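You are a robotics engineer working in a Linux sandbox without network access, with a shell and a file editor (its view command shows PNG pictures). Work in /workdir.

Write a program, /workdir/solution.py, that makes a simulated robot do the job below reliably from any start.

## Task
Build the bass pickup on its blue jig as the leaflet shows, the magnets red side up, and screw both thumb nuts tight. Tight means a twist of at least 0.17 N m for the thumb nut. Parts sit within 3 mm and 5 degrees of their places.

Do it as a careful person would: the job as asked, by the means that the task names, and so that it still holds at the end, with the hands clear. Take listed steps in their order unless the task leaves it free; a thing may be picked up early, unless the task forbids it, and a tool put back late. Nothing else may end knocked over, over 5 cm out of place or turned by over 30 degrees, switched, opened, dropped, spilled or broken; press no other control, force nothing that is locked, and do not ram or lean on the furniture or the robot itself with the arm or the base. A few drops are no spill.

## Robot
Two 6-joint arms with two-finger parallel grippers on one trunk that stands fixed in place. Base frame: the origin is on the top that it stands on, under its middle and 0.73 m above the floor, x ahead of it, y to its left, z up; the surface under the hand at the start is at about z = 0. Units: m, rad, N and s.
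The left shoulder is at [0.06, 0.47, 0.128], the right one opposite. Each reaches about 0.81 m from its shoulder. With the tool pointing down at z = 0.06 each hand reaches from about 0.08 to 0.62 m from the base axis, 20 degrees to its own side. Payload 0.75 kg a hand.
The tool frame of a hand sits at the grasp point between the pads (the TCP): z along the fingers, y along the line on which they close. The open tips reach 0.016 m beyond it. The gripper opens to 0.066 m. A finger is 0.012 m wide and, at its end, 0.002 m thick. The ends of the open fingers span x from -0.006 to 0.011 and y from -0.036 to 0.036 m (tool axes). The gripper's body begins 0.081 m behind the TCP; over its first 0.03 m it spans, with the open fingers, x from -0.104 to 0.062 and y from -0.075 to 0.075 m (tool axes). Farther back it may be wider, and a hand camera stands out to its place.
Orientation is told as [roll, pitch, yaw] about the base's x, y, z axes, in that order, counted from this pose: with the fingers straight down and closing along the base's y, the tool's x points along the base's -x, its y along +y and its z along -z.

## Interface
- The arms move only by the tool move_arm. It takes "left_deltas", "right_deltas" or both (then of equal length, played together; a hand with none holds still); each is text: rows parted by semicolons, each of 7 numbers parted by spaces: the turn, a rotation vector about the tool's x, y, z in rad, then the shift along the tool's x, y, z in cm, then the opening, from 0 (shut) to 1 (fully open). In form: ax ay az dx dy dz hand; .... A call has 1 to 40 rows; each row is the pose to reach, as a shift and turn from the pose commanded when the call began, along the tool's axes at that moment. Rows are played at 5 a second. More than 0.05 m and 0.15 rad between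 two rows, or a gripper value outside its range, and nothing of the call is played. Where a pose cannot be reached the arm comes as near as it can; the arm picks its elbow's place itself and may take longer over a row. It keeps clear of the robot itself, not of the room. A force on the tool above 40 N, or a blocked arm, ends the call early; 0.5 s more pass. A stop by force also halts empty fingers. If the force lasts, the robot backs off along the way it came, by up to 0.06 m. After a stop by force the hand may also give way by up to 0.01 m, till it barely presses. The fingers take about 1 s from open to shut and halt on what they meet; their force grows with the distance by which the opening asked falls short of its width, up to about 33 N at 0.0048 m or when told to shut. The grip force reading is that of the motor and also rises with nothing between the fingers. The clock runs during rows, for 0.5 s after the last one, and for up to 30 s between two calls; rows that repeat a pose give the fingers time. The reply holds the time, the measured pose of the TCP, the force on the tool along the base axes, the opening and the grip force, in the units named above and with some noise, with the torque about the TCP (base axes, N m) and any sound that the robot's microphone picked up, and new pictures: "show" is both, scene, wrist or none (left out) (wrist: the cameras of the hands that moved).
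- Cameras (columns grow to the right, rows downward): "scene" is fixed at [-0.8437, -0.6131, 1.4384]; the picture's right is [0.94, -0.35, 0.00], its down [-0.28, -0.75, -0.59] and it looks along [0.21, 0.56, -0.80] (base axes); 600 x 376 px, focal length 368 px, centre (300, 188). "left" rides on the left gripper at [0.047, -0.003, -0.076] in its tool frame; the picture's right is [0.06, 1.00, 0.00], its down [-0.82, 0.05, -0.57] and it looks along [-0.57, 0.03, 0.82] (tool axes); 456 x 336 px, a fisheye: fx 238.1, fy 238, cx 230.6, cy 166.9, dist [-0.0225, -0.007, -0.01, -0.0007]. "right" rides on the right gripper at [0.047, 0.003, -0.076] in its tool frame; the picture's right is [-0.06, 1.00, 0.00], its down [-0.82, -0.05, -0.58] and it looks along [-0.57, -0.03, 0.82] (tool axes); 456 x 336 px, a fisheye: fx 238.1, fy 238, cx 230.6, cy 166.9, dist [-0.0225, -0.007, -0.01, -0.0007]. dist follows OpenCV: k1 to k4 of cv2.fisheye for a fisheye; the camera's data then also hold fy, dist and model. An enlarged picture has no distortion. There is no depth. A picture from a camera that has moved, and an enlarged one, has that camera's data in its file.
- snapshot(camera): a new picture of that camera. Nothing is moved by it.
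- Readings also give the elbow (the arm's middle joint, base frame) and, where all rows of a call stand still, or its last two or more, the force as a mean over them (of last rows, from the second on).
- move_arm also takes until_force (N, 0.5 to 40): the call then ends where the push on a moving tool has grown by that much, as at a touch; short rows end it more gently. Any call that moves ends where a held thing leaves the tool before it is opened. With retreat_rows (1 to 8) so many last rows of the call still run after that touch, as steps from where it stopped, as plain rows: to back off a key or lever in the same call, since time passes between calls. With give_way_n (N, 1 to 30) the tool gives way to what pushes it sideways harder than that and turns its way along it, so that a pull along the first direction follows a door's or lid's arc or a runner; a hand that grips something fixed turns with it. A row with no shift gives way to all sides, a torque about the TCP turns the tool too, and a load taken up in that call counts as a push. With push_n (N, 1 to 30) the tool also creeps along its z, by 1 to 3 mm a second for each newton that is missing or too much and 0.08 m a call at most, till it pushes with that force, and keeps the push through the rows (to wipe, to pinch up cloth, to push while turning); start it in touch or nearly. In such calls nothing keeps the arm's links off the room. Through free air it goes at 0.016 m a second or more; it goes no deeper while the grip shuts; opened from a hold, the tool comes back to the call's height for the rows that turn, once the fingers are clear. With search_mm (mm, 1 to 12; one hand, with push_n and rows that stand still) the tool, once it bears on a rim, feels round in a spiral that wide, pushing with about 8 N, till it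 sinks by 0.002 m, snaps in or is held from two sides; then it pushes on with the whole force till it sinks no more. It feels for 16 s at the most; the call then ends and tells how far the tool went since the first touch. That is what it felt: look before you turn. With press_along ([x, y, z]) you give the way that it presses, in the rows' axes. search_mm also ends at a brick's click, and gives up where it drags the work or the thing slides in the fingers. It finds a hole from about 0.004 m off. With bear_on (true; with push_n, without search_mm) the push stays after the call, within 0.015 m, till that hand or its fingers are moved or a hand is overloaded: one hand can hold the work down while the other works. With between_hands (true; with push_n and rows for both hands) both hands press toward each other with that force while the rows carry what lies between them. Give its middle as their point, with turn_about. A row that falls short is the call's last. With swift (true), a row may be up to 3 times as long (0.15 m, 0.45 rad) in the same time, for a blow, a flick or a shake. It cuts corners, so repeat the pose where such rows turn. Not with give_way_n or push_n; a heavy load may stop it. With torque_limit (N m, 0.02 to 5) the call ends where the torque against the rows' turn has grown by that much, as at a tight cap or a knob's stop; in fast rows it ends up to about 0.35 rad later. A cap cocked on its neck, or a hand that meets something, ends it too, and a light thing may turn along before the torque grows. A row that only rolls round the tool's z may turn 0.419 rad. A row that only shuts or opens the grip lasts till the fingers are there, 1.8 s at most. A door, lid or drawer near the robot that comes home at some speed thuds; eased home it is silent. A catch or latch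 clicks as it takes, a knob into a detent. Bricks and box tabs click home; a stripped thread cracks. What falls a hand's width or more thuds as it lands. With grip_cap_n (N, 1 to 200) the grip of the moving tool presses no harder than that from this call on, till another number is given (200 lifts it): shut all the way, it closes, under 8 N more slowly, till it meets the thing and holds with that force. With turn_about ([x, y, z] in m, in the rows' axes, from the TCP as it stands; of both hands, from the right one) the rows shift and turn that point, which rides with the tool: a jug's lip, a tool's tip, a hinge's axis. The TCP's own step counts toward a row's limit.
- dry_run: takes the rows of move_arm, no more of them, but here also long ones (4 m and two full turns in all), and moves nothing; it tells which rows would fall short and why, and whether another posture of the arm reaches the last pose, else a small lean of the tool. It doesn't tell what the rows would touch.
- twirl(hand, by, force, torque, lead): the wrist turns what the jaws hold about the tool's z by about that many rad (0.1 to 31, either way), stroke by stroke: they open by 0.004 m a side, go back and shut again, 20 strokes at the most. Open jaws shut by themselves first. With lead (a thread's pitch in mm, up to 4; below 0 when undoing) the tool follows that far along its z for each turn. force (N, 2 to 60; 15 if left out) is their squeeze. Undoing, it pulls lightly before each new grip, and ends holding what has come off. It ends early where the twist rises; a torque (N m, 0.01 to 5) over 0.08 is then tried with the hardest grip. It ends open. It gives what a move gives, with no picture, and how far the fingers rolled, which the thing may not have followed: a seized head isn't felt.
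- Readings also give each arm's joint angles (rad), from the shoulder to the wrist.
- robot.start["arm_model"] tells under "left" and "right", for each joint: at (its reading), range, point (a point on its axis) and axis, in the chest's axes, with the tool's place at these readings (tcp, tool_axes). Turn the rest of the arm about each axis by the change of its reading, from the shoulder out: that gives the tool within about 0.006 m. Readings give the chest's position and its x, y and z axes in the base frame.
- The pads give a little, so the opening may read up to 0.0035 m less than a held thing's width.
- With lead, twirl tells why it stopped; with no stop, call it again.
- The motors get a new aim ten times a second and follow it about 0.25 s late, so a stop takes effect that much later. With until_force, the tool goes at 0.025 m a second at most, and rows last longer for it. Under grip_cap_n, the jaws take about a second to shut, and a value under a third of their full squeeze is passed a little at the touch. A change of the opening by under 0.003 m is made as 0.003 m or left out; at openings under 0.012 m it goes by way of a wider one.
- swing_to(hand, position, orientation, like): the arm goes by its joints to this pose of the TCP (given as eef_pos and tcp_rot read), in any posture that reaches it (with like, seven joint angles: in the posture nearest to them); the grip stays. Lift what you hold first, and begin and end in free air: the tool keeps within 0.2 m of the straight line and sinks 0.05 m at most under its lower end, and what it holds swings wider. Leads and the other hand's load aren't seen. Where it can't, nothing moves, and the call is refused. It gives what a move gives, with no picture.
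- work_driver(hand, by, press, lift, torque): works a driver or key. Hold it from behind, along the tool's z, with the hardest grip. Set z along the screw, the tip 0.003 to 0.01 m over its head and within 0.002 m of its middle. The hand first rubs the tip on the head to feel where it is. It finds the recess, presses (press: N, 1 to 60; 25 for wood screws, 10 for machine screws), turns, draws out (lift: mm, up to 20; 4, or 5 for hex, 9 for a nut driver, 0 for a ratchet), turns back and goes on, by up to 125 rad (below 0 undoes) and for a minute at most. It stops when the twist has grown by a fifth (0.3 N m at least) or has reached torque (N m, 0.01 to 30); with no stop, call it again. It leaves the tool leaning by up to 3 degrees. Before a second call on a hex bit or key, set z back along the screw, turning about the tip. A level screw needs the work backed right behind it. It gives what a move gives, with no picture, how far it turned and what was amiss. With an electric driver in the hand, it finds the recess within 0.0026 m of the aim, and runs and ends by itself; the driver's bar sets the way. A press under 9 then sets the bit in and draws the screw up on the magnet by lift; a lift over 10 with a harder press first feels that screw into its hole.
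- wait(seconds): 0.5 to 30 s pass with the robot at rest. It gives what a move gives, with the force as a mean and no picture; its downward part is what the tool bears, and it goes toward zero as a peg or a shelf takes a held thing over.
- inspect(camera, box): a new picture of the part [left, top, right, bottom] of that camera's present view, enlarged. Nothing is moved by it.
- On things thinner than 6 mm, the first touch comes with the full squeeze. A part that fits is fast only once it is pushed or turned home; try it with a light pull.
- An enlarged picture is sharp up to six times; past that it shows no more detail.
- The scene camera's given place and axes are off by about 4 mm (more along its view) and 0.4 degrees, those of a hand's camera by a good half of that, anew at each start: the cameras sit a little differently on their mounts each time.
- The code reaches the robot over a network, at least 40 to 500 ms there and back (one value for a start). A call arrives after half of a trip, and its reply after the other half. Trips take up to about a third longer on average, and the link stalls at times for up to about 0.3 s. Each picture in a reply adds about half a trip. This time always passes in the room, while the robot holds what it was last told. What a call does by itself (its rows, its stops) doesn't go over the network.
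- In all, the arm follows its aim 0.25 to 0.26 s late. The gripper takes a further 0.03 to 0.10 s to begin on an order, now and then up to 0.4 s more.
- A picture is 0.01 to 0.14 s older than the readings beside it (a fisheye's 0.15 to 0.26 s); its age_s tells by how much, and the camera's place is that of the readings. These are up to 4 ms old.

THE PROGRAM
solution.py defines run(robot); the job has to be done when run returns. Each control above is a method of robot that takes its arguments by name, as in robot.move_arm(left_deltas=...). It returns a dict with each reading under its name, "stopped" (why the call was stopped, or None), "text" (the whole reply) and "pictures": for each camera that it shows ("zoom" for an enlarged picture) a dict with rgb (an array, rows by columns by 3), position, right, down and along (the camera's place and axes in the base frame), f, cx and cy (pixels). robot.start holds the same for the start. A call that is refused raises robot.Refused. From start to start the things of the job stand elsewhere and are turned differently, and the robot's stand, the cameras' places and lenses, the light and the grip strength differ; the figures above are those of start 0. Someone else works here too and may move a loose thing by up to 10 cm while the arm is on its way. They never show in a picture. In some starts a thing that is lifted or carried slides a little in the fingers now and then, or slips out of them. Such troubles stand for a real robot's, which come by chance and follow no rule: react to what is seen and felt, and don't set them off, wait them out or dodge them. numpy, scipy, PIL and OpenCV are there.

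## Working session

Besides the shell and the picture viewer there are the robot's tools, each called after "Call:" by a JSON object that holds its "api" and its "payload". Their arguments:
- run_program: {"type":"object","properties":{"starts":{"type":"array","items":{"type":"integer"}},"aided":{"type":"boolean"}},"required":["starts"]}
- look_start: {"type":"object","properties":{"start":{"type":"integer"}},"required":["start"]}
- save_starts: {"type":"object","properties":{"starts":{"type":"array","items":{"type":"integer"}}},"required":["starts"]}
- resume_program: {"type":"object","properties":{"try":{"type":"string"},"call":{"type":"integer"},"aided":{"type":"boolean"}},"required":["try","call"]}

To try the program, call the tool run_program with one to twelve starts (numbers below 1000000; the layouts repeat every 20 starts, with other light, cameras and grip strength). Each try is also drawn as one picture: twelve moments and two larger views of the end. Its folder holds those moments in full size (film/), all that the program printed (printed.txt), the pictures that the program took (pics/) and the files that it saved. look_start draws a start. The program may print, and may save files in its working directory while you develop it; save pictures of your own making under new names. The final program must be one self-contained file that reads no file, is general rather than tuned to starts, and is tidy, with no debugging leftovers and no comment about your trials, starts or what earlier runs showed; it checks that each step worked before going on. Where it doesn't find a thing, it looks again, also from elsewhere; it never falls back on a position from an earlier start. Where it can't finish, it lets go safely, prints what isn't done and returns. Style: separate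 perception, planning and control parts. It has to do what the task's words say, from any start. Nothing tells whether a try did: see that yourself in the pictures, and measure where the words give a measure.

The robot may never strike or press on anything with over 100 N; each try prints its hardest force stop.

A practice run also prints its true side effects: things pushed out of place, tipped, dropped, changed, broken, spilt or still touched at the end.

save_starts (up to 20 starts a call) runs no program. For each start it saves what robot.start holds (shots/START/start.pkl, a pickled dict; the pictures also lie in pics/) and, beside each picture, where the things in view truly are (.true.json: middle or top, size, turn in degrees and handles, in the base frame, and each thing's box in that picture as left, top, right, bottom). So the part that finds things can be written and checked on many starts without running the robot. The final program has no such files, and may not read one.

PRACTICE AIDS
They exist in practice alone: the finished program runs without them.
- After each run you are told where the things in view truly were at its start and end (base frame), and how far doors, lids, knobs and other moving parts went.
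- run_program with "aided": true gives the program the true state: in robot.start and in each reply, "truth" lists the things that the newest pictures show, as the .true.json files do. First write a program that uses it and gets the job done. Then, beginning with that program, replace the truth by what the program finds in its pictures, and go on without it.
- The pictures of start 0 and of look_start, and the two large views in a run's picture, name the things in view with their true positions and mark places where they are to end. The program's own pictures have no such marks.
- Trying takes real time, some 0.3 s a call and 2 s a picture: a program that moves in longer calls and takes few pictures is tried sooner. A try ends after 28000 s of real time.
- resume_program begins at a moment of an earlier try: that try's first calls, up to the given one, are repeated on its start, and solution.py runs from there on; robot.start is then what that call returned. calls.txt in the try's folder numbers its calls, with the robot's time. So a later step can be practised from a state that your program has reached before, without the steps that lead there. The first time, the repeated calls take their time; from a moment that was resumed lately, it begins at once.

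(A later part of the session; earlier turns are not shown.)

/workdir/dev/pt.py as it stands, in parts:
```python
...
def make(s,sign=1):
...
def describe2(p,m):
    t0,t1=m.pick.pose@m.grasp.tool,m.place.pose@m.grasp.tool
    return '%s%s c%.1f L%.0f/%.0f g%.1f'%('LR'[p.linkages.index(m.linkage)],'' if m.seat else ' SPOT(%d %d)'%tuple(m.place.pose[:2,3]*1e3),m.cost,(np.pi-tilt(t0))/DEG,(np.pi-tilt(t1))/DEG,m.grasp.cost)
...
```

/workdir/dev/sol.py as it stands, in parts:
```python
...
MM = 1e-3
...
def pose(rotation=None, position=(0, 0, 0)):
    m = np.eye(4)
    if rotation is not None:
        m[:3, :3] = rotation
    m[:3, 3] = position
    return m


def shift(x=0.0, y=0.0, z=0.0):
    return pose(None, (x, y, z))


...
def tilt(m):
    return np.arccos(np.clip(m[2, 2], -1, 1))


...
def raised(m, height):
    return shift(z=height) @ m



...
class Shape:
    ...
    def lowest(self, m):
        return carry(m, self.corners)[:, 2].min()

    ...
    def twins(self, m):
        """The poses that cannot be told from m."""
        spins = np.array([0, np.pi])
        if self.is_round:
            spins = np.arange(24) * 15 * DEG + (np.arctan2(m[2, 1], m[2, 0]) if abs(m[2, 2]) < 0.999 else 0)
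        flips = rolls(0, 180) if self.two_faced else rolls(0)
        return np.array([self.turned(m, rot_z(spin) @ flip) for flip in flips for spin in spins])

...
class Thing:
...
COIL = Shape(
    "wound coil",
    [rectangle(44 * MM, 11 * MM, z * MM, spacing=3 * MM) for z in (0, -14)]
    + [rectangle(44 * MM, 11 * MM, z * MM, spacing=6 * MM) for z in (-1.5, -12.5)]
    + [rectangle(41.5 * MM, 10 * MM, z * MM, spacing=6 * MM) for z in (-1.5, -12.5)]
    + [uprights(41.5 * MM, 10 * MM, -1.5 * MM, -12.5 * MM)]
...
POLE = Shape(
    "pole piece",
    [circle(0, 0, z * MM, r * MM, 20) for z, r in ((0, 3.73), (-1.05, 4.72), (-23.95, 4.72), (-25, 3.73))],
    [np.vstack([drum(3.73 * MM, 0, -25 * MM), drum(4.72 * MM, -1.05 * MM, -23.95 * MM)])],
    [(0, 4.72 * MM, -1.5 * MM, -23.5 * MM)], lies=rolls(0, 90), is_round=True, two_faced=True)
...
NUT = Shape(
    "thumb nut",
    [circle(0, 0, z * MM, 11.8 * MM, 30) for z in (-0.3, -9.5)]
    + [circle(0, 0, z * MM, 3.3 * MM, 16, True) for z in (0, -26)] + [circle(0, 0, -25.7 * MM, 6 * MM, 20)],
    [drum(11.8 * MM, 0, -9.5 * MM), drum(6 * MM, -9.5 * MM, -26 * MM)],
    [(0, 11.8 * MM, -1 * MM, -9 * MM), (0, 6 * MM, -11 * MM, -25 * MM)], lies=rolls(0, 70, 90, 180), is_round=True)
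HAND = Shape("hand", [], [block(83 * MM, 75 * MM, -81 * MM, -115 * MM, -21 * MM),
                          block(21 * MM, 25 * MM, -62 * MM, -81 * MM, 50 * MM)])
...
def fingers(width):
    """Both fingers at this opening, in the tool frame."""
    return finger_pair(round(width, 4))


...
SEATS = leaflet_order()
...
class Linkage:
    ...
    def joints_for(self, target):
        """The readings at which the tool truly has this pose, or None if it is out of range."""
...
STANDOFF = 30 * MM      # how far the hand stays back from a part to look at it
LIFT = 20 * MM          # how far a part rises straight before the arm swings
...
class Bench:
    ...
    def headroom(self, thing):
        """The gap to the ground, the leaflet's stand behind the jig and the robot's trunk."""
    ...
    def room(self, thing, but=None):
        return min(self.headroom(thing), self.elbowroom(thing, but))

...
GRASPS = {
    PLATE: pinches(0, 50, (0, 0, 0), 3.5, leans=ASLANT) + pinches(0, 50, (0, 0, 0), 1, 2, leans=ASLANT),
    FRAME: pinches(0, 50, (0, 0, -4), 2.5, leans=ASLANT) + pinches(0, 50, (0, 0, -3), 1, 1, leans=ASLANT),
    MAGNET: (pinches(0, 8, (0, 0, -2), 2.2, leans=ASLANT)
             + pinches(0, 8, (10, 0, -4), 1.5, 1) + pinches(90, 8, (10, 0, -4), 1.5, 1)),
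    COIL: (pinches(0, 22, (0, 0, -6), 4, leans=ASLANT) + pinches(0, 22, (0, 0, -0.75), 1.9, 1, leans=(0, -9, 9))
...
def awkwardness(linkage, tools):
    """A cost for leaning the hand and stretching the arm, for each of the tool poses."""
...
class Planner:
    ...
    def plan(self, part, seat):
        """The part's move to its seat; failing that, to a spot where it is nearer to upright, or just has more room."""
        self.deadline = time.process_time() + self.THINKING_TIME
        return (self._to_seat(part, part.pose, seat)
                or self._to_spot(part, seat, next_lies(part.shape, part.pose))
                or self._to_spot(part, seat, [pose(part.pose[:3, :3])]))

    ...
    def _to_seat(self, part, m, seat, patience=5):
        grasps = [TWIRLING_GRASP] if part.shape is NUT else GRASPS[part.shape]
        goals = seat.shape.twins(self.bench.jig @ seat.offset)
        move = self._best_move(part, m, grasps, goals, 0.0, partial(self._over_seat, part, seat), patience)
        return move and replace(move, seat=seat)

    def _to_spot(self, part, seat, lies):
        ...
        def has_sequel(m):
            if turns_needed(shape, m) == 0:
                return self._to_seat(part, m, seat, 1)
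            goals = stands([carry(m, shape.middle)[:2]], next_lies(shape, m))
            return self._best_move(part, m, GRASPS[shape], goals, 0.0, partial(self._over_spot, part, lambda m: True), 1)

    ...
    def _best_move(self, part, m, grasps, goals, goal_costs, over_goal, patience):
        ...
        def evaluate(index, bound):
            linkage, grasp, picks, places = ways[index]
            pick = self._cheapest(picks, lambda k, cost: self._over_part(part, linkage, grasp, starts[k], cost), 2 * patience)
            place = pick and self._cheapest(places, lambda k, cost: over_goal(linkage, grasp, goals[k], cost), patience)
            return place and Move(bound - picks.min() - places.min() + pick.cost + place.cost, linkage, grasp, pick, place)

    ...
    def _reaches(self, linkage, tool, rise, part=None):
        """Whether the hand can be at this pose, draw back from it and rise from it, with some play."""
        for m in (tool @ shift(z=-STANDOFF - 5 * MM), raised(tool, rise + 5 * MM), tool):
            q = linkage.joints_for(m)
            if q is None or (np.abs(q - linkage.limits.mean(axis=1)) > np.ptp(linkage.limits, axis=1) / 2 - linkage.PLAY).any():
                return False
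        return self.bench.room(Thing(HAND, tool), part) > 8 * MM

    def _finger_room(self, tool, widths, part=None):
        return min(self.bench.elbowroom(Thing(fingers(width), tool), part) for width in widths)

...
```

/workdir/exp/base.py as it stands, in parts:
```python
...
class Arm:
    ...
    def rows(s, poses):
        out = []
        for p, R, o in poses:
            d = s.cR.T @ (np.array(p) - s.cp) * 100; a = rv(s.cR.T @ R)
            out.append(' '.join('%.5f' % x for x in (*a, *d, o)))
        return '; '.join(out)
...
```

```bash
cd /workdir; cat build.py dev/harness.py dev/pt.py dev/lay.py dev/sm.py dev/ed.py dev/rv.py dev/ov.py dev/tr.py
```

```text
"""build.py final | build.py [last=N] [resume=RUN:CALL] [extra.py]"""
import sys,glob,re,pickle,base64,zlib
src=''.join(open(f).read() for f in sorted(glob.glob('/workdir/src/*.py')))
har=open('/workdir/dev/harness.py').read()
open('/workdir/dev/sol.py','w').write(src+'\n\n'+har)
if sys.argv[1:]==['final']:
    out=''.join(l for l in src.splitlines(True) if not l.rstrip().endswith('# dev'))
else:
    out=src+'\n\n'+har
    for a in sys.argv[1:]:
        if a.startswith('last='): out+='\nLAST = %d\n'%int(a[5:])
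        elif a.startswith('limit='): out+='\nLIMIT = %d\n'%int(a[6:])
        elif a.startswith('tries='): out+='\nTRIES = %d\n'%int(a[6:])
        elif a.startswith('resume='):
            run,n=a[7:].split(':');d=glob.glob('/workdir/runs/'+run+'*')[0]
            start=dict(pickle.load(open(d+'/log.pkl','rb'))[0][2]);st=pickle.load(open(d+'/states.pkl','rb'))[int(n)]
            start['pictures']={k:dict(p,rgb=p['rgb']*0) for k,p in start['pictures'].items()}
            out+='\nRESUME = %r\n'%base64.b64encode(zlib.compress(pickle.dumps((start,int(n),st))))
        else: out+='\n\n'+open(a).read()
open('/workdir/solution.py','w').write(out)
# ---------------- dev harness (not part of the final program) ----------------
import pickle as _pk, time as _time, traceback as _tb, io as _io, sys as _sys, os as _os, base64 as _b64, zlib as _zl
SLIPS = []; SHOWN = []
import faulthandler as _fh, signal as _sg, resource as _rs
_T0 = _time.time(); LIMIT = 3300
def _bark(*a): raise RuntimeError('WATCHDOG')
def _dog(t):
    _fh.dump_traceback_later(t + 100, exit=True, file=_OUT)
    try: _sg.signal(_sg.SIGALRM, _bark); _sg.alarm(t)
    except ValueError: pass
    if _time.time() - _T0 > LIMIT: _bark()
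class Rec:
    """Records every call and reply."""
    def __init__(s, robot):
        s._r = robot; s.start = robot.start; s.Refused = robot.Refused; s.log = [('start', {}, robot.start)]; s.truth = robot.start.get('truth'); s.n = 0; s.t = 0
    def __getattr__(s, name):
        f = getattr(s._r, name)
        def call(**kw):
            _dog(600); r = f(**kw); _dog(400); s.n += 1; s.t = r.get('time', s.t)
            s.log.append((name, kw, r))
            if r.get('truth'): s.truth = r['truth']
            return r
        return call
    def mark(s, tag, **kw): s.log.append(('mark', dict(tag=tag, **kw), {}))
_OUT = None; REC = None
def _fmt(a):
    if isinstance(a, (float, np.floating)): return '%.2f' % a
    if isinstance(a, np.ndarray): return '[' + ' '.join('%.1f' % v for v in a.ravel()) + ']'
    if isinstance(a, (list, tuple)): return '(' + ' '.join(_fmt(v) for v in a) + ')'
    return str(a)
def say(*a):
    if REC is None: print(*map(_fmt, a)); return
    print('[%d %.0fs]' % (REC.n, REC.t), *map(_fmt, a), file=_OUT); _OUT.flush()
SHAPES = {s.name: s for s in (JIG, HOLDER, PLATE, FRAME, MAGNET, COIL, POLE, COVER, NUT)}
def show(view, *found):
    """Saves the view with the fitted edges drawn on it, and what is needed to fit it again."""
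    if REC is None: return
    im = np.ascontiguousarray(view.rgb.copy())
    for c, f in zip([(0, 255, 0), (255, 0, 255), (0, 255, 255)], found):
        if f is None: continue
        keep = view.others; view.others = [o for o in keep if o.shape is not f.shape or gap(o.pose, f.pose) > 0.004]
        for p in view.pixels(carry(f.pose, view.edges_of(f.shape, f.pose)[:, :3])).round().astype(int): im[p[1], p[0]] = c
        view.others = keep
    im = np.ascontiguousarray(im[::-1, ::-1]); cv2.putText(im, '%d %s' % (REC.n, ' '.join('%.2f' % f.score for f in found if f)), (3, 12), 0, 0.42, (0, 255, 0), 1)
    _os.makedirs('o', exist_ok=True); cv2.imwrite('o/%04d.png' % REC.n, im[..., ::-1])
    SHOWN.append(dict(n=REC.n, errors=view.linkage.errors, others=[(o.shape.name, o.pose) for o in view.others], found=[(f.shape.name, f.pose) for f in found if f]))
def describe(b, m):
    t0, t1 = m.pick.pose @ m.grasp.tool, m.place.pose @ m.grasp.tool
    return [b.crew.arms[m.linkage].side, 'seat' if m.seat else 'SPOT', 'cost', m.cost, 'lean', (np.pi - tilt(t0)) / DEG, (np.pi - tilt(t1)) / DEG, 'open', m.pick.opening * 1e3, 'drop', m.place.drop * 1e3, t1[:3, 3] * 1e3]
def state_of(b):
    T = lambda ts: [(t.shape.name, t.pose) for t in ts]
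    return dict(arms=[dict(errors=a.linkage.errors, bias=a.bias, aim=a.aim, sent=a.sent, opening=a.opening, out=a in b.crew.out) for a in b.crew.arms.values()],
                jig=b.bench.jig, fixed=T(b.bench.fixed), loose=T(b.bench.loose), built=len(b.bench.built), spots=b.bench.free_spots)
def restore(b, st, reply=None):
    T = lambda ts: [Thing(SHAPES[n], m) for n, m in ts]
    for a, d in zip(b.crew.arms.values(), st['arms']):
        a.linkage.errors, a.bias, a.aim, a.sent, a.opening = d['errors'], d['bias'].copy(), d['aim'].copy(), d['sent'], d['opening']
        if not d['out']: b.crew.out.discard(a)
        if reply is not None: a.read(reply)
    b.bench.jig, b.bench.fixed, b.bench.loose, b.bench.built, b.bench.free_spots = st['jig'], T(st['fixed']), T(st['loose']), SEATS[:st['built']], st['spots']
TRIES = 10; RESUME = None; LAST = 17; BODY = None; STATES = {}
def _body(robot):
    Builder.ATTEMPTS = TRIES
    if RESUME:
        start, n, st = _pk.loads(_zl.decompress(_b64.b64decode(RESUME))); reply = robot.start
        if 'left_eef_pos' not in reply: reply = st['reply']
        robot.start = start; robot.n = n; robot.log[0] = ('start', {}, start); robot.log.append(('resume', dict(n=n), reply)); b = Builder(robot); restore(b, st, reply)
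    else:
        b = Builder(robot); b.prepare()
    if BODY: return BODY(b)
    try:
        for seat in SEATS[len(b.bench.built):LAST]:
            STATES[robot.n] = dict(state_of(b), reply=[r for _, _, r in robot.log if 'left_eef_pos' in r][-1]); say('=== STATE', len(b.bench.built))
            _pk.dump(STATES, open('states.pkl', 'wb'))
            b.fill(seat)
    except Failure as failure:
        say('FAILURE', failure); print('Not finished:', failure)
    STATES[robot.n] = dict(state_of(b), reply=[r for _, _, r in robot.log if 'left_eef_pos' in r][-1]); say('=== STATE', len(b.bench.built))
    b.finish()
def run(robot):
    global _OUT, REC, _T0
    _T0 = _time.time()
    _OUT = open('dev.txt', 'w'); REC = Rec(robot); t = _time.time(); _dog(400)
    try: _body(REC)
    except Exception: say(_tb.format_exc()); print(_tb.format_exc()[-600:])
    _sg.alarm(0); say('real %.0f s, cpu %.0f s, %d MB' % (_time.time() - t, _time.process_time(), _rs.getrusage(0).ru_maxrss / 1024))
    _pk.dump(REC.log, open('log.pkl', 'wb')); _pk.dump((SLIPS, SHOWN), open('extra.pkl', 'wb')); _pk.dump(STATES, open('states.pkl', 'wb'))
"""planner test on the 20 layouts"""
from off import *
from lay import truth
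import time
def make(s,sign=1):
    st=pickle.load(open(f'/workdir/shots/{s}/start.pkl','rb'));T=truth(s);b=Bench()
    fr=[t for t in T if t['name']=='spacer frame'][0]['centre']
    b.jig=shift(fr[0]+.005,fr[1]-.205,.04)@rot_z(-np.pi/2)
    ref=pickle.load(open('/workdir/runs/016_start5/states.pkl','rb'));ref=ref[min(ref)]
    b.fixed=[Thing(HOLDER,b.jig@inverse(level(ref['jig']))@ref['fixed'][0][1])]
    for t in T:
        sh=SHAPES[t['name']];a=t['tilt']*DEG;mid=(sh.corners.min(0)+sh.corners.max(0))/2
        R=rot_z(t['yaw']*DEG)
        if sh is COIL and 3<t['tilt']<15 and t['centre'][0]<0.2: R=R@rot_y(-a*np.sign(np.cos(t['yaw']*DEG)))
        else: R=R@rot_x(a*sign)
        m=shift(*t['centre'])@R@shift(*-mid)
        b.loose.append(Thing(sh,b.grounded(sh,m)))
    sp=[]
    for x in np.arange(-.25,.25,.02):
        for y in np.arange(-.15,.16,.02):
            p=carry(b.jig,(x,y,0));p[2]=.02
            pt=Thing(POLE,shift(*p[:2],.037))
            if y>-0.125 and b.elbowroom(pt)>18*MM and not(-.29<x<-.11 and -.13<y<.11): sp.append(p[:2])
    b.free_spots=sp
    return b,Planner(b,[Linkage(st,'left'),Linkage(st,'right')])
def describe2(p,m):
    t0,t1=m.pick.pose@m.grasp.tool,m.place.pose@m.grasp.tool
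    return '%s%s c%.1f L%.0f/%.0f g%.1f'%('LR'[p.linkages.index(m.linkage)],'' if m.seat else ' SPOT(%d %d)'%tuple(m.place.pose[:2,3]*1e3),m.cost,(np.pi-tilt(t0))/DEG,(np.pi-tilt(t1))/DEG,m.grasp.cost)
if __name__=='__main__':
  for s in map(int,sys.argv[1:]) if len(sys.argv)>1 else range(20):
   for sign in (1,-1):
    b,p=make(s,sign);out=[]
    if sign<0 and not any(15<tilt(t.pose)/DEG<170 for t in b.loose): continue
    for seat in SEATS:
        for step in range(5):
            parts=sorted([t for t in b.loose if t.shape is seat.shape],key=lambda t:turns_needed(t.shape,t.pose)+np.linalg.norm(t.middle-carry(b.jig,seat.offset[:3,3])))
            if not parts: break
            t0=time.process_time();mv=None
            for part in parts:
                mv=p.plan(part,seat)
                if mv: break
            dt=time.process_time()-t0
            if not mv: out.append('%s NONE %s t%.0f %.0fs'%(seat.shape.name[-4:],(part.middle*1e3).round(),tilt(part.pose)/DEG,dt));b.loose.remove(part);break
            if not mv.seat or mv.cost>2.2 or dt>3 or step: out.append('%s %s %.0fs'%(seat.shape.name[-4:],describe2(p,mv),dt))
            if mv.seat: b.loose.remove(part);break
            part.pose=mv.place.pose
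        b.built.append(seat)
    print(s,sign,' | '.join(out),flush=True)
import json,glob,pickle
def truth(s):
    T={}
    for c in ('scene','left','right'):
        for t in json.load(open(f'/workdir/shots/{s}/pics/000_{c}.true.json'))['things']: T[(t['name'],tuple(t.get('centre',t.get('top',[0]))))]=t
    return list(T.values())
if __name__=='__main__':
    for s in range(20):
        T=truth(s);cnt={}
        for t in T: cnt[t['name']]=cnt.get(t['name'],0)+1
        odd=[(t['name'][-4:],t['centre'],t['yaw'],t['tilt'],t['foot_top_z']) for t in T if t['name'] in('wound coil','pole piece','thumb nut','pickup cover') and (t['tilt']>3 or t['foot_top_z'][0]<0.009 or t['foot_top_z'][0]>0.014)]
        print(s,[cnt.get(k,0) for k in('wound coil','pole piece','thumb nut','pickup cover')],str(odd).replace('0.','.').replace(', ',' '))
    print(sorted({t['name'] for s in range(20) for t in truth(s)}))
"""sm.py RUN [from_call [to_call]]: one line per move"""
import sys,glob,re
d=glob.glob('/workdir/runs/'+sys.argv[1]+'*')[0];lo=int(sys.argv[2]) if len(sys.argv)>2 else 0;hi=int(sys.argv[3]) if len(sys.argv)>3 else 1e9
out=''
for l in open(d+'/dev.txt'):
    m=re.match(r'\[(\d+) (\d+)s\]\s+(.*)',l)
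    if not m: out+='\n'+l.rstrip()[:150];continue
    n,t,s=int(m[1]),m[2],m[3];w=s.replace('[',' ').replace(']',' ').replace('(',' ').replace(')',' ').split()
    if not lo<=n<=hi: continue
    nums=[x for x in w if re.match(r'-?\d',x)]
    if w[0]=='MOVE': out+='\n%d %ss %s#%s %s%s c%s L%.0f/%.0f:'%(n,t,w[w.index(nums[0])-1],nums[0],'L' if 'left' in w else 'R',' SPOT' if 'SPOT' in w else '',nums[4],float(nums[5]),float(nums[6]))
    elif w[0]=='sight': out+=' see%s(%s %s %s)'%(nums[0],*nums[2:5])
    elif w[0]=='settle': out+=' s%s%s'%(w[1],'' if w[2]=='True' else '!(%s %s %s)'%tuple(nums[1:4]))
    elif w[0]=='gripped': out+=' G%s'%nums[0][:-1]
    elif w[0]=='held': out+=' h%s'%nums[0][1:]+('(%s %s %s %s)'%(nums[2],nums[4],nums[5],nums[6]) if max(abs(float(x)) for x in nums[2:5])>1.5 or max(abs(float(x)) for x in nums[5:7])>40 else '')
    elif w[0]=='stack': out+=' k%s'%nums[0][1:]+('(%s %s %s)'%tuple(nums[2:5]) if max(abs(float(x)) for x in nums[2:5])>2 else '')
    elif w[0]=='in':
        x=' in%.1f/%.1f'%(float(nums[0]),float(nums[1]))
        if not out.endswith(x): out+=x
    elif w[0]=='felt': out+=' FELT(%s %s %s)'%tuple(nums[:3])
    elif w[0]=='seated': out+=' =%s(%s %s %s)'%(nums[0],*nums[2:5])
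    elif w[0]=='STOP': out+='' if 'sank' in s else ' STOP<'+s[5:70]+'>'
    elif w[0] in('landmark','spot','calibrated','===') or (w[0]=='stock' and n<100 and lo==0 and '-v' not in sys.argv): pass
    else: out+=' {'+s[:150]+'}'
print(out)
def sub(f,a,b):
    f='/workdir/src/'+f if '/' not in f else f
    s=open(f).read(); assert s.count(a)==1,(f,a[:60],s.count(a)); open(f,'w').write(s.replace(a,b))
def between(f,a,b,new):
    """replace from the start of a up to (not including) b"""
    f='/workdir/src/'+f
    s=open(f).read(); assert s.count(a)==1,(f,a,s.count(a)); i=s.index(a); j=s.index(b,i) if b else len(s); open(f,'w').write(s[:i]+new+s[j:])
"""Rebuild views of a recorded run: V=views(run) -> {call: View}"""
from off import *
import os
def views(run):
    d=glob.glob('/workdir/runs/'+run+'*')[0]
    log=pickle.load(open(d+'/log.pkl','rb'));st=log[0][2]
    class R: start=st
    arms={s:Arm(R,s) for s in('left','right')};V={};n=0
    shown={s['n']:s for s in pickle.load(open(d+'/extra.pkl','rb'))[1]}
    for name,kw,r in log[1:]:
        if name=='mark': continue
        if name=='resume': n=kw['n']
        else: n+=1
        if 'left_eef_pos' in r:
            for a in arms.values(): a.read(r)
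        if name in('inspect','snapshot') and n in shown:
            a=arms[kw['camera']];pic=list(r['pictures'].values())[0];s=shown[n]
            a.linkage.errors=s['errors']
            v=View(pic,a.linkage,a.q.copy(),a.width);v.side=a.side;v.truth=r.get('truth');v.n=n
            v.others=[Thing(SHAPES[k],m) for k,m in s['others']];v.found=[(SHAPES[k],m) for k,m in s['found']];V[n]=v
    return V
import sys,glob,cv2,numpy as np
run=glob.glob('/workdir/runs/'+sys.argv[1]+'*')[0];ims=[]
for a in sys.argv[2:]:
    if '-' in a: lo,hi=map(int,a.split('-'));fs=[f for f in sorted(glob.glob(run+'/o/*.png')) if lo<=int(f[-8:-4])<=hi]
    else: fs=[run+'/o/%04d.png'%int(a)]
    ims+=[cv2.imread(f) for f in fs]
cols=min(len(ims),3 if len(ims)<=6 else 4);h=max(i.shape[0] for i in ims);w=max(i.shape[1] for i in ims);M=np.zeros((-(-len(ims)//cols)*h,cols*w,3),np.uint8)
for n,i in enumerate(ims): M[n//cols*h:n//cols*h+i.shape[0],n%cols*w:n%cols*w+i.shape[1]]=i
if M.shape[1]>1400: M=cv2.resize(M,None,fx=1400/M.shape[1],fy=1400/M.shape[1],interpolation=cv2.INTER_AREA)
cv2.imwrite('/workdir/view/a.png',M)
"""tr.py RUN lo hi: joint/tool trace"""
from rv import *
d=glob.glob('/workdir/runs/'+sys.argv[1]+'*')[0];log=pickle.load(open(d+'/log.pkl','rb'));st=log[0][2]
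class R: start=st
arms={s:Arm(R,s) for s in('left','right')};n=0
rs=[tuple(map(int,a.split('-'))) for a in sys.argv[2:]]
for name,kw,r in log[1:]:
    if name=='mark': continue
    n=kw['n'] if name=='resume' else n+1
    if 'left_eef_pos' not in r: continue
    side=kw.get('hand') or ('left' if 'left_deltas' in kw else 'right');a=arms[side];q0,t0=a.q,a.linkage.forward(a.q)[0]
    for b in arms.values(): b.read(r)
    if any(lo<=n<=hi for lo,hi in rs):
        t=a.linkage.forward(a.q)[0];last=np.array(kw.get(side+'_deltas','0 0 0 0 0 0 0').split(';')[-1].split(),float)
        print(n,name[:5],side[0],{k:v for k,v in kw.items() if k in('push_n','search_mm','by')},'cmd',t0[:3,:3]@last[3:6]*10,'moved',(t[:3,3]-t0[:3,3])*1e3,'dq',((a.q-q0)*1e3).round(),'w %.1f'%(a.width*1e3),'F',r[side+'_ft_force'],(r['stopped'] or '')[28:50])
```

```bash
cd /workdir; python3 build.py; cd dev; cat off.py; grep -h "real " ../runs/01[3-9]*/dev.txt ../runs/02*/dev.txt; cat > b.py <<'E'
from pt import *
import collections
for s,shape in ((1,POLE),(6,NUT),(16,COIL)):
    b,p=make(s)
    L=p.linkages[0];print(L.upper,L.fore,L.hand)
    part=max([t for t in b.loose if t.shape is shape],key=lambda t:tilt(t.pose))
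    seat=[q for q in SEATS if q.shape is shape][-1]
    for q in SEATS[:SEATS.index(seat)]:
        c=[t for t in b.loose if t.shape is q.shape and t is not part]
        if c: b.loose.remove(c[0])
        b.built.append(q)
    cnt=collections.Counter()
    for name in ('_over_part','_over_spot','_over_seat','_to_seat','_to_spot'):
        def w(f,name=name):
            def g(*a,**k):
                t=time.process_time();r=f(*a,**k);cnt[name,bool(r)]+=1;cnt[name,'t']+=time.process_time()-t;return r
            return g
        setattr(p,name,w(getattr(p,name)))
    t=time.process_time();mv=p.plan(part,seat);print(s,mv and describe2(p,mv),time.process_time()-t,dict(cnt),len(b.free_spots))
E
python3 b.py
```

```text
import sys,pickle,glob; sys.path.insert(0,'/workdir/dev')
from sol import *
np.set_printoptions(linewidth=200,suppress=True,precision=2)
def truth_of(things,name): return [t for t in things if t['name']==name]
def top_pose(t): return shift(t['centre'][0], t['centre'][1], t['foot_top_z'][1]) @ rot_z(t['yaw'] * DEG)
def load(run):
    """views with tags from a recorded run"""
    log=pickle.load(open(f'/workdir/runs/{run}/log.pkl','rb'));st=log[0][2]
    class R: start=st
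    arms={s:Arm(R,s) for s in('left','right')};V=[];tag=None;n=0;mk={}
    for name,kw,r in log[1:]:
        if name=='mark': tag=kw['tag'];mk=kw;continue
        n+=1
        if 'left_eef_pos' in r:
            for a in arms.values(): a.read(r)
        if name in('inspect','snapshot') and kw['camera']!='scene':
            a=arms[kw['camera']];pic=list(r['pictures'].values())[0]
            v=View(pic,a.linkage,a.q.copy(),a.width);v.tag=tag;v.side=a.side;v.truth=r.get('truth');v.n=n;v.mark=mk;V.append(v)
    return st,arms,V
def overlay(v,items,k=1.0,fingers=True,label=''):
    im=np.ascontiguousarray(cv2.resize(v.rgb,None,fx=k,fy=k,interpolation=cv2.INTER_CUBIC))
    for c,(sh,m) in zip(itertools.cycle([(0,255,0),(255,0,255),(0,255,255),(255,255,0)]),items):
        e=v.edges_of(sh,m)
        for p in (v.pixels(carry(m,e[:,:3]))+0.5)*k:
            x,y=int(p[0]),int(p[1]); im[y:y+1+(k>1.4),x:x+1+(k>1.4)]=c
    im=np.ascontiguousarray(im[::-1,::-1]); cv2.putText(im,str(label),(3,12),0,0.42,(0,255,0),1); return im
def sheet(ims,cols,out='/workdir/view/a.png',k=1):
    h=max(i.shape[0] for i in ims);w=max(i.shape[1] for i in ims);rows=-(-len(ims)//cols);M=np.zeros((rows*h,min(cols,len(ims))*w,3),np.uint8)
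    for n,i in enumerate(ims): M[n//cols*h:n//cols*h+i.shape[0],n%cols*w:n%cols*w+i.shape[1]]=i
    if k!=1: M=cv2.resize(M,None,fx=k,fy=k,interpolation=cv2.INTER_AREA)
    cv2.imwrite(out,M[...,::-1])
def ortho(v,z,x0,x1,y0,y1,res=0.25*MM):
    X,Y=np.meshgrid(np.arange(x1,x0,-res),np.arange(y1,y0,-res),indexing='ij')
    px=v.pixels(np.dstack([X,Y,np.full_like(X,z)]));im=sample(v.rgb,px);im[~v.lens.holds(px)]=0;return im
[372 714s] real 1036 s, cpu 66 s
[413 780s] real 1769 s, cpu 750 s
[336 670s] real 1292 s, cpu 418 s
[123 279s] real 429 s, cpu 56 s
[116 258s] real 396 s, cpu 58 s
[159 363s] real 566 s, cpu 59 s
[315 714s] real 1627 s, cpu 57 s
[129 363s] real 680 s, cpu 42 s
[69 157s] real 240 s, cpu 38 s
[430 844s] real 1394 s, cpu 65 s
[293 583s] real 888 s, cpu 58 s
[526 1078s] real 639 s, cpu 5 s, 257 MB
[461 1116s] real 680 s, cpu 2 s, 120 MB
[543 1053s] real 797 s, cpu 3 s, 130 MB
[675 1263s] real 2032 s, cpu 5 s, 147 MB
0.30592366851872377 0.3000101057267038 0.1996517468013401
1 None 0.13006830000000003 {('_over_part', False): 408, ('_over_part', 't'): 0.01722184799999993, ('_to_seat', False): 1, ('_to_seat', 't'): 0.02025819800000006, ('_to_spot', False): 2, ('_to_spot', 't'): 0.10973239199999996} 74
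0.30584723495308375 0.30007068086007 0.19975349809416307
6 None 0.10158775900000006 {('_to_seat', False): 1, ('_to_seat', 't'): 0.001011471000000097, ('_over_part', False): 318, ('_over_part', 't'): 0.01395311600000071, ('_to_spot', False): 2, ('_to_spot', 't'): 0.10052923800000002} 62
0.305935696554204 0.2999116429671446 0.19974368575927
16 None 0.32918442699999995 {('_to_seat', False): 1, ('_to_seat', 't'): 0.030697941999999978, ('_over_part', False): 188, ('_over_part', 't'): 0.043869868000001144, ('_to_spot', False): 2, ('_to_spot', 't'): 0.29836752499999997} 78
```

```bash
cd /workdir/dev; cat > b.py <<'E'
from pt import *
import collections
for s,shape in ((1,POLE),(6,NUT),(16,COIL)):
    b,p=make(s)
    part=max([t for t in b.loose if t.shape is shape],key=lambda t:tilt(t.pose))
    print(s,part.middle*1e3,part.pose[:3,:3].round(2).tolist(),shape.lowest(part.pose),b.jig[:3,3])
    cnt=collections.Counter();rows=[]
    for li,L in enumerate(p.linkages):
      for gi,g in enumerate(GRASPS[shape]):
        for m in shape.twins(part.pose):
            tool=m@g.tool;c=awkwardness(L,tool[None])[0]
            if not np.isfinite(c): continue
            hr=b.headroom(Thing(fingers(g.width+8*MM),tool));re=p._reaches(L,tool,LIFT,part);fr=p._finger_room(tool,(g.width,g.width+5*MM),part)
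            cnt[li,hr>.2*MM,re,fr>.5*MM]+=1
            qs=[L.joints_for(t) for t in (tool@shift(z=-STANDOFF-5*MM),raised(tool,25*MM),tool)]
            if hr>.2*MM or re: rows.append((c,li,gi,tool[:3,2].round(2),round(hr*1e3,1),re,round(fr*1e3,1),[None if q is None else q.round(2).tolist() for q in qs[::2]],b.room(Thing(HAND,tool),part)))
    print(cnt)
    for r in sorted(rows,key=lambda r:r[0])[:14]: print('  ',*r)
E
python3 b.py
```

```text
1 [ 157. -238.    5.] [[0.03, -0.0, 1.0], [1.0, 0.0, -0.03], [0.0, 1.0, 0.0]] 0.000370693476496751 [0.32 0.04 0.04]
Counter({(1, np.False_, np.False_, np.True_): 378, (1, np.False_, False, np.False_): 42, (1, np.False_, np.True_, np.True_): 40, (0, np.False_, False, np.False_): 34, (0, np.False_, np.False_, np.True_): 14, (1, np.True_, False, np.True_): 14, (1, np.True_, np.True_, np.True_): 4})
   2.3433746604091513e-32 1 52 [ 0. -0. -1.] 3.2 False 22.4 [[1.18, -0.16, 2.37, 0.0, 0.93, 1.22], None] 0.04305810246860106
   2.3433746604091513e-32 1 83 [ 0. -0. -1.] 3.2 False 23.9 [[1.21, -0.17, 2.38, 0.0, 0.93, -1.9], None] 0.010402013925784534
   2.1090371943682367e-31 1 22 [ 0. -0. -1.] 3.2 False 23.9 [[1.21, -0.17, 2.38, 0.0, 0.93, -1.9], None] 0.010402013925784562
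   2.1090371943682367e-31 1 53 [ 0. -0. -1.] 3.2 False 22.4 [[1.18, -0.16, 2.37, 0.0, 0.93, 1.22], None] 0.043058102468601034
   0.043864908449286415 1 23 [-0.1   0.   -0.99] -6.0 True 21.9 [[1.05, -0.11, 2.32, 0.11, 0.98, 1.02], [1.06, -0.03, 2.38, 0.13, 0.84, 1.01]] 0.02456947144977861
   0.043864908449286415 1 23 [ 0.1  -0.   -0.99] 2.7 False 24.5 [[1.31, -0.19, 2.41, -0.13, 0.9, -1.71], None] -0.002506025353502417
   0.043864908449286415 1 51 [-0.1   0.   -0.99] -6.0 True 22.2 [[1.07, -0.12, 2.33, 0.11, 0.98, -2.1], [1.08, -0.04, 2.39, 0.13, 0.84, -2.11]] 0.016459188737944077
   0.043864908449286415 1 51 [ 0.1  -0.   -0.99] 2.7 False 22.8 [[1.29, -0.19, 2.4, -0.13, 0.9, 1.4], None] 0.01887004332281654
   0.043864908449286415 1 54 [-0.1   0.   -0.99] -6.0 True 22.2 [[1.07, -0.12, 2.33, 0.11, 0.98, -2.1], [1.08, -0.04, 2.39, 0.13, 0.84, -2.11]] 0.016459188737944077
   0.043864908449286415 1 54 [ 0.1  -0.   -0.99] 2.7 False 22.8 [[1.29, -0.19, 2.4, -0.13, 0.9, 1.4], None] 0.01887004332281654
   0.043864908449286415 1 82 [-0.1   0.   -0.99] -6.0 True 21.9 [[1.05, -0.11, 2.32, 0.11, 0.98, 1.02], [1.06, -0.03, 2.38, 0.13, 0.84, 1.01]] 0.02456947144977861
   0.043864908449286415 1 82 [ 0.1  -0.   -0.99] 2.7 False 24.5 [[1.31, -0.19, 2.41, -0.13, 0.9, -1.71], None] -0.0025060253535024585
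   0.17545963379714463 1 24 [-0.21  0.01 -0.98] -6.7 True 22.0 [[0.97, -0.06, 2.28, 0.21, 1.04, 0.88], [0.99, 0.02, 2.34, 0.23, 0.9, 0.87]] 0.015615300613373264
   0.17545963379714463 1 50 [-0.21  0.01 -0.98] -6.6 True 20.1 [[0.99, -0.07, 2.29, 0.21, 1.04, -2.24], [1.01, 0.0, 2.35, 0.23, 0.9, -2.25]] 0.026621104919121154
6 [156. 104.  10.] [[-0.07, -0.32, 0.94], [1.0, -0.02, 0.07], [0.0, 0.95, 0.33]] 0.00019675026531150788 [0.32 0.04 0.04]
Counter({(0, np.False_, np.False_, np.True_): 226, (1, np.False_, False, np.True_): 102, (0, np.False_, np.True_, np.True_): 52, (0, np.False_, np.False_, np.False_): 28, (1, np.False_, np.True_, np.True_): 12})
   0.0012184696791474792 0 32 [ 0.02  0.   -1.  ] -2.5 True 29.0 [[1.3, 0.2, 1.88, -0.02, 1.05, 1.38], [1.29, 0.27, 1.93, -0.02, 0.94, 1.38]] 0.016684863665284835
   0.0012184696791474792 0 48 [ 0.02  0.   -1.  ] -2.5 True 29.0 [[1.3, 0.2, 1.88, -0.02, 1.05, 1.38], [1.29, 0.27, 1.93, -0.02, 0.94, 1.38]] 0.016684863665284835
   0.07798205946539613 0 33 [-0.14 -0.01 -0.99] -3.2 True 28.0 [[1.2, 0.24, 1.85, 0.15, 1.1, 1.2], [1.21, 0.29, 1.89, 0.16, 0.99, 1.19]] 0.03236435719031623
   0.07798205946539613 0 73 [-0.14 -0.01 -0.99] -3.2 True 29.0 [[1.22, 0.23, 1.85, 0.15, 1.1, -1.93], [1.23, 0.29, 1.9, 0.16, 0.99, -1.93]] 0.03427445212510165
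   0.07798205946539792 0 7 [-0.14 -0.01 -0.99] -3.2 True 29.0 [[1.22, 0.23, 1.85, 0.15, 1.1, -1.93], [1.23, 0.29, 1.9, 0.16, 0.99, -1.93]] 0.03427445212510165
   0.07798205946539792 0 47 [-0.14 -0.01 -0.99] -3.2 True 28.0 [[1.2, 0.24, 1.85, 0.15, 1.1, 1.2], [1.21, 0.29, 1.89, 0.16, 0.99, 1.19]] 0.03236435719031623
   0.35213773727343467 0 34 [-0.29 -0.02 -0.96] -1.0 True 26.4 [[1.11, 0.29, 1.8, 0.3, 1.18, 1.05], [1.13, 0.34, 1.86, 0.32, 1.07, 1.03]] 0.018297598142753124
   0.35213773727343467 0 74 [-0.29 -0.02 -0.96] -0.8 True 26.9 [[1.12, 0.28, 1.81, 0.3, 1.18, -2.08], [1.15, 0.33, 1.87, 0.32, 1.07, -2.09]] 0.02255390107728468
   0.35213773727343545 0 6 [-0.29 -0.02 -0.96] -0.8 True 26.9 [[1.12, 0.28, 1.81, 0.3, 1.18, -2.08], [1.15, 0.33, 1.87, 0.32, 1.07, -2.09]] 0.022553901077284624
   0.35213773727343545 0 46 [-0.29 -0.02 -0.96] -1.0 True 26.4 [[1.11, 0.29, 1.8, 0.3, 1.18, 1.05], [1.13, 0.34, 1.86, 0.32, 1.07, 1.03]] 0.018297598142753124
   0.6219143168177266 0 8 [ 0.02 -0.25 -0.97] -6.6 True 15.5 [[1.27, 0.05, 2.13, 0.08, 0.72, -1.93], [1.28, 0.14, 2.14, 0.08, 0.61, -1.94]] 0.021953612227278624
   0.6219143168177266 0 48 [ 0.02 -0.25 -0.97] -6.6 True 22.2 [[1.25, 0.05, 2.12, 0.08, 0.72, 1.18], [1.26, 0.15, 2.13, 0.09, 0.61, 1.17]] 0.04724116808748953
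   0.6219143168177271 0 32 [ 0.02 -0.25 -0.97] -6.6 True 22.2 [[1.25, 0.05, 2.12, 0.08, 0.72, 1.18], [1.26, 0.15, 2.13, 0.09, 0.61, 1.17]] 0.04724116808748956
   0.6219143168177271 0 72 [ 0.02 -0.25 -0.97] -6.6 True 15.5 [[1.27, 0.05, 2.13, 0.08, 0.72, -1.93], [1.28, 0.14, 2.14, 0.08, 0.61, -1.94]] 0.021953612227278582
16 [ 141. -136.    7.] [[-0.16, -0.99, -0.0], [-0.99, 0.16, 0.0], [0.0, 0.0, -1.0]] 1.3649729667578985e-21 [0.32 0.04 0.04]
Counter({(1, np.True_, False, np.True_): 69, (1, np.False_, False, np.True_): 19, (0, np.True_, False, np.True_): 15, (0, np.False_, np.False_, np.True_): 13})
   8.881784197001252e-16 1 48 [-0.  0. -1.] 3.0 False 38.8 [None, None] 0.023556049417676944
   8.881784197001252e-16 1 48 [-0. -0. -1.] 3.0 False 44.6 [None, None] 0.02432257829637409
   8.881784197001252e-16 1 88 [-0.  0. -1.] 3.0 False 39.2 [None, None] 0.01587511718420162
   8.881784197001252e-16 1 88 [-0. -0. -1.] 3.0 False 48.3 [None, None] 0.022605241097236765
   8.881784197001252e-16 1 191 [-0.  0. -1.] 3.0 False 41.3 [None, None] 0.024546165571310563
   8.881784197001252e-16 1 191 [-0. -0. -1.] 3.0 False 39.5 [None, None] 0.020098847740287848
   8.881784197001252e-16 1 198 [-0.  0. -1.] 3.0 False 39.5 [None, None] 0.020098847740287834
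   8.881784197001252e-16 1 198 [-0. -0. -1.] 3.0 False 41.3 [None, None] 0.024546165571310563
   0.0986960440108941 1 49 [-0.02 -0.15 -0.99] 2.3 False 38.7 [None, None] 0.02594449423094597
   0.0986960440108941 1 49 [ 0.02  0.15 -0.99] 2.3 False 43.1 [None, None] 0.021421804923680357
   0.0986960440108941 1 89 [-0.02 -0.15 -0.99] 2.3 False 38.9 [None, None] 0.018358127019041007
   0.0986960440108941 1 89 [ 0.02  0.15 -0.99] 2.3 False 46.7 [None, None] 0.017146293228085696
   0.0986960440108941 1 192 [-0.02 -0.15 -0.99] 2.3 False 42.1 [None, None] 0.01669530146605957
   0.0986960440108941 1 192 [ 0.02  0.15 -0.99] 2.3 False 38.9 [None, None] 0.017198074367594143
```

```bash
cd /workdir; ls runs/021_start5; cat dev/nut2.py; grep -v "^\[.*\] *\(nut\|settle\)" runs/021_start5/dev.txt | cut -c1-230 | tail -75; cat runs/021_start5/printed.txt | tail -20 | cut -c1-600
```

```text
calls.txt
dev.txt
extra.pkl
film
film.png
log.pkl
o
pics
printed.txt
solution.py
states.pkl
def _yaws(): return [(t['name'][-3:], t['yaw'], [round(v*1e3) for v in t['centre'][:2]]) for t in REC.truth if t['name'] in ('thumb nut', 'pickup cover') and t['centre'][2] > 0.05]
def _snd(arm): return [(k, v) for k, v in arm.reply.items() if 'sound' in k or 'hear' in k or 'micro' in k]
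COUNT = []
def _tighten(self):
    arm = self.arm; COUNT.append(1); misses = 0
    def after(tag, q0):
        say(tag, 'rolled', (q0 - arm.q[5]) / DEG, 'trip', arm.met_torque(), 'Tz', arm.reply[arm.side + '_wrist_torque'][2] * 1e3, 'w', arm.width * 1e3, _snd(arm))
    if len(COUNT) == 2:
        self.take_hold(2.5, 1.5 * MM); say('before', _yaws()); q0 = arm.q[5]
        r = self.robot_twirl(); arm.read(r); arm.opening = arm.width / 0.066; say('TWIRL', r['text'].split('chest axes')[1][-200:].replace('\n', ' | ')); arm.ease()
    for limit in (0.12, 0.16, 0.2, 0.24, 0.28, 0.33, 0.4) if len(COUNT) == 1 else (0.2, 0.24, 0.24, 0.28, 0.33):
        if len(COUNT) == 1:
            if not self.take_hold(1.1, FINGERTIP[0]): return False
            say('before', _yaws()); q0 = arm.q[5]
            arm.swivel(self.nut[:3, 3], -0.9, torque_limit=limit)
        else:
            if not self.take_hold(1.1, 2.2 * MM): return False
            say('before', _yaws()); q0 = arm.q[5]
            arm.roll(0.9, 0.2, torque_limit=limit)
        after('LIMIT %.2f' % limit, q0); trip = arm.met_torque()
        self.scout.sight_nut(arm, self.nut); say('after', _yaws())
        arm.ease()
        misses = 0 if trip else misses + 1
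        if misses == 2: break
    return True
Screwing.tighten = _tighten
Screwing.robot_twirl = lambda self: self.arm.robot.twirl(hand=self.arm.side, by=1.5, torque=0.22, force=30)
[429 0s] === STATE 15
[429 0s] MOVE thumb nut 0 [204.4 30.6 25.0] (left seat cost 0.01 lean 0.00 0.00 open 37.60 drop 0.00 [328.3 97.4 86.8])
[431 844s]   sight thumb nut 0.70 74 [-0.5 -0.7 -2.3 -1.3 0.1 0.0]
[434 849s]   gripped 22.60 30.40 [0.9 0.8 -0.1 -3.4 1.2 0.5]
[438 860s]   held thumb nut 0.79 56 [0.9 0.1 -0.8 17.4 -8.1 -0.2]
[438 860s]   stack jig 0.89 43 [-0.5 -0.1 -0.8 -0.1 -0.3 -0.7]
[440 862s]   held thumb nut 0.75 55 [0.0 -0.0 -0.1 4.8 -2.1 0.0]
[440 862s]   stack jig 0.95 26 [0.0 0.1 -0.0 0.2 -0.3 0.7]
[443 867s]   in 8.80 5.50 [0.3 0.1 0.0 -16.5 -0.5 -2.8]
[444 870s]   in 5.44 5.50 [0.6 -0.0 0.0 -5.0 -0.3 -3.1]
[444 870s]   in 5.44 5.50 [0.6 -0.0 0.0 -5.0 -0.3 -3.1]
[496 976s]    STOP row 11 (left hand): the torque grew by the amount asked ()
[497 977s]    eased [-0.0 -0.1 0.2 0.1 -0.3 5.5] None
[503 984s] before ((ver 90.00 (320 35)) (nut 44.00 (320 95)))
[504 985s]    STOP row 3 (left hand): the torque grew by the amount asked ()
[504 985s] LIMIT 0.12 rolled 3.61 trip True Tz -70.00 w 22.50 ()
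[505 985s] after ((ver 90.00 (320 35)) (nut 42.00 (320 95)))
[506 987s]    eased [-0.1 -0.2 0.3 0.3 -0.4 5.4] None
[512 994s] before ((ver 90.00 (320 34)) (nut 42.00 (320 95)))
[513 996s]    STOP row 6 (left hand): the torque grew by the amount asked ()
[513 996s] LIMIT 0.16 rolled 26.07 trip True Tz -90.00 w 22.60 ()
[514 996s] after ((ver 90.00 (320 34)) (nut 30.00 (320 95)))
[515 997s]    eased [-0.1 -0.3 0.4 0.1 -0.7 4.5] None
[522 1006s] before ((ver 90.00 (320 34)) (nut 31.00 (320 95)))
[523 1010s] LIMIT 0.20 rolled 51.53 trip False Tz 90.00 w 22.70 ()
[524 1010s] after ((ver 90.00 (320 34)) (nut 14.00 (320 95)))
[525 1012s]    eased [0.0 0.8 -0.5 0.2 0.3 1.0] None
[533 1022s] before ((ver 90.00 (320 34)) (nut 14.00 (320 95)))
[534 1026s] LIMIT 0.24 rolled 51.29 trip False Tz 80.00 w 22.50 ()
[535 1026s] after ((ver 90.00 (320 34)) (nut 6.00 (320 95)))
[536 1028s]    eased [-0.5 1.0 -1.3 0.8 1.3 -0.4] None
[539 1032s] === STATE 16
[539 1032s] MOVE thumb nut 0 [198.2 -27.6 25.0] (right seat cost 0.01 lean 0.00 0.00 open 37.60 drop 0.00 [328.7 -22.6 86.8])
[542 1040s]   sight thumb nut 0.72 74 [0.0 1.0 -1.7 -0.2 0.0 0.0]
[545 1045s]   gripped 22.60 29.90 [0.5 -0.5 -0.2 1.7 -0.1 -1.2]
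[548 1049s]   held thumb nut 0.87 58 [0.5 -0.1 -0.7 -1.8 -1.4 0.0]
[548 1049s]   stack jig 0.91 71 [-0.5 -0.2 -1.3 -0.1 0.0 0.5]
[550 1052s]   held thumb nut 0.82 58 [0.1 -0.0 -0.1 -2.1 2.5 0.0]
[550 1052s]   stack jig 0.97 59 [0.1 0.1 -0.1 0.1 -0.2 0.4]
[557 1063s]   in 13.66 5.50 [-0.9 -0.5 0.0 0.7 -1.9 -0.4]
[558 1065s]   in 6.61 5.50 [0.1 0.0 0.0 5.3 -7.7 -0.7]
[558 1065s]   in 6.61 5.50 [0.1 0.0 0.0 5.3 -7.7 -0.7]
[622 1186s]    STOP row 11 (right hand): the torque grew by the amount asked ()
[623 1187s]    eased [0.0 0.4 -0.7 0.2 0.3 -4.0] None
[629 1195s] before ((ver 90.00 (320 34)) (nut 9.00 (320 95)) (nut -83.00 (320 -25)))
[630 1207s] TWIRL : [[1.0, 0.0, 0.0], [0.0, 1.0, 0.0], [0.0, 0.0, 1.0]] | fingers rolled: 0.14 | strokes: 2 | stopped: the twist at the wrist rose to the torque asked for
[631 1208s]    eased [-0.2 0.2 -0.3 0.1 2.4 -0.7] None
[637 1215s] before ((ver 90.00 (320 34)) (nut 9.00 (320 95)) (nut -102.00 (320 -25)))
[638 1216s]    STOP row 3 (right hand): the torque grew by the amount asked ()
[638 1216s] LIMIT 0.20 rolled -6.71 trip True Tz -180.00 w 22.70 ()
[639 1216s] after ((ver 90.00 (320 34)) (nut 9.00 (320 95)) (nut -103.00 (320 -25)))
[640 1217s]    eased [0.4 0.2 -0.3 -0.9 0.0 -5.2] None
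[647 1225s] before ((ver 90.00 (320 34)) (nut 9.00 (320 95)) (nut -103.00 (320 -25)))
[648 1226s]    STOP row 3 (right hand): the torque grew by the amount asked ()
[648 1226s] LIMIT 0.24 rolled -9.90 trip True Tz -150.00 w 22.70 ()
[649 1226s] after ((ver 90.00 (320 34)) (nut 9.00 (320 95)) (nut -103.00 (320 -25)))
[650 1228s]    eased [-0.1 0.2 -1.0 0.2 1.0 -4.1] None
[655 1232s] before ((ver 90.00 (320 34)) (nut 9.00 (320 95)) (nut -103.00 (320 -25)))
[656 1235s] LIMIT 0.24 rolled -50.46 trip False Tz 290.00 w 22.70 ()
[657 1235s] after ((ver 90.00 (320 34)) (nut 9.00 (320 95)) (nut -104.00 (320 -25)))
[658 1236s]    eased [0.3 0.7 -1.2 -0.5 0.9 4.2] None
[667 1248s] before ((ver 90.00 (320 34)) (nut 9.00 (320 95)) (nut -104.00 (320 -25)))
[668 1250s] LIMIT 0.28 rolled -50.27 trip False Tz 290.00 w 22.70 ()
[669 1250s] after ((ver 90.00 (320 34)) (nut 9.00 (320 95)) (nut -105.00 (320 -25)))
[670 1251s]    eased [-0.0 0.3 -0.5 0.3 0.1 5.0] None
[673 1256s] === STATE 17
[675 1263s] real 2032 s, cpu 5 s, 147 MB
```

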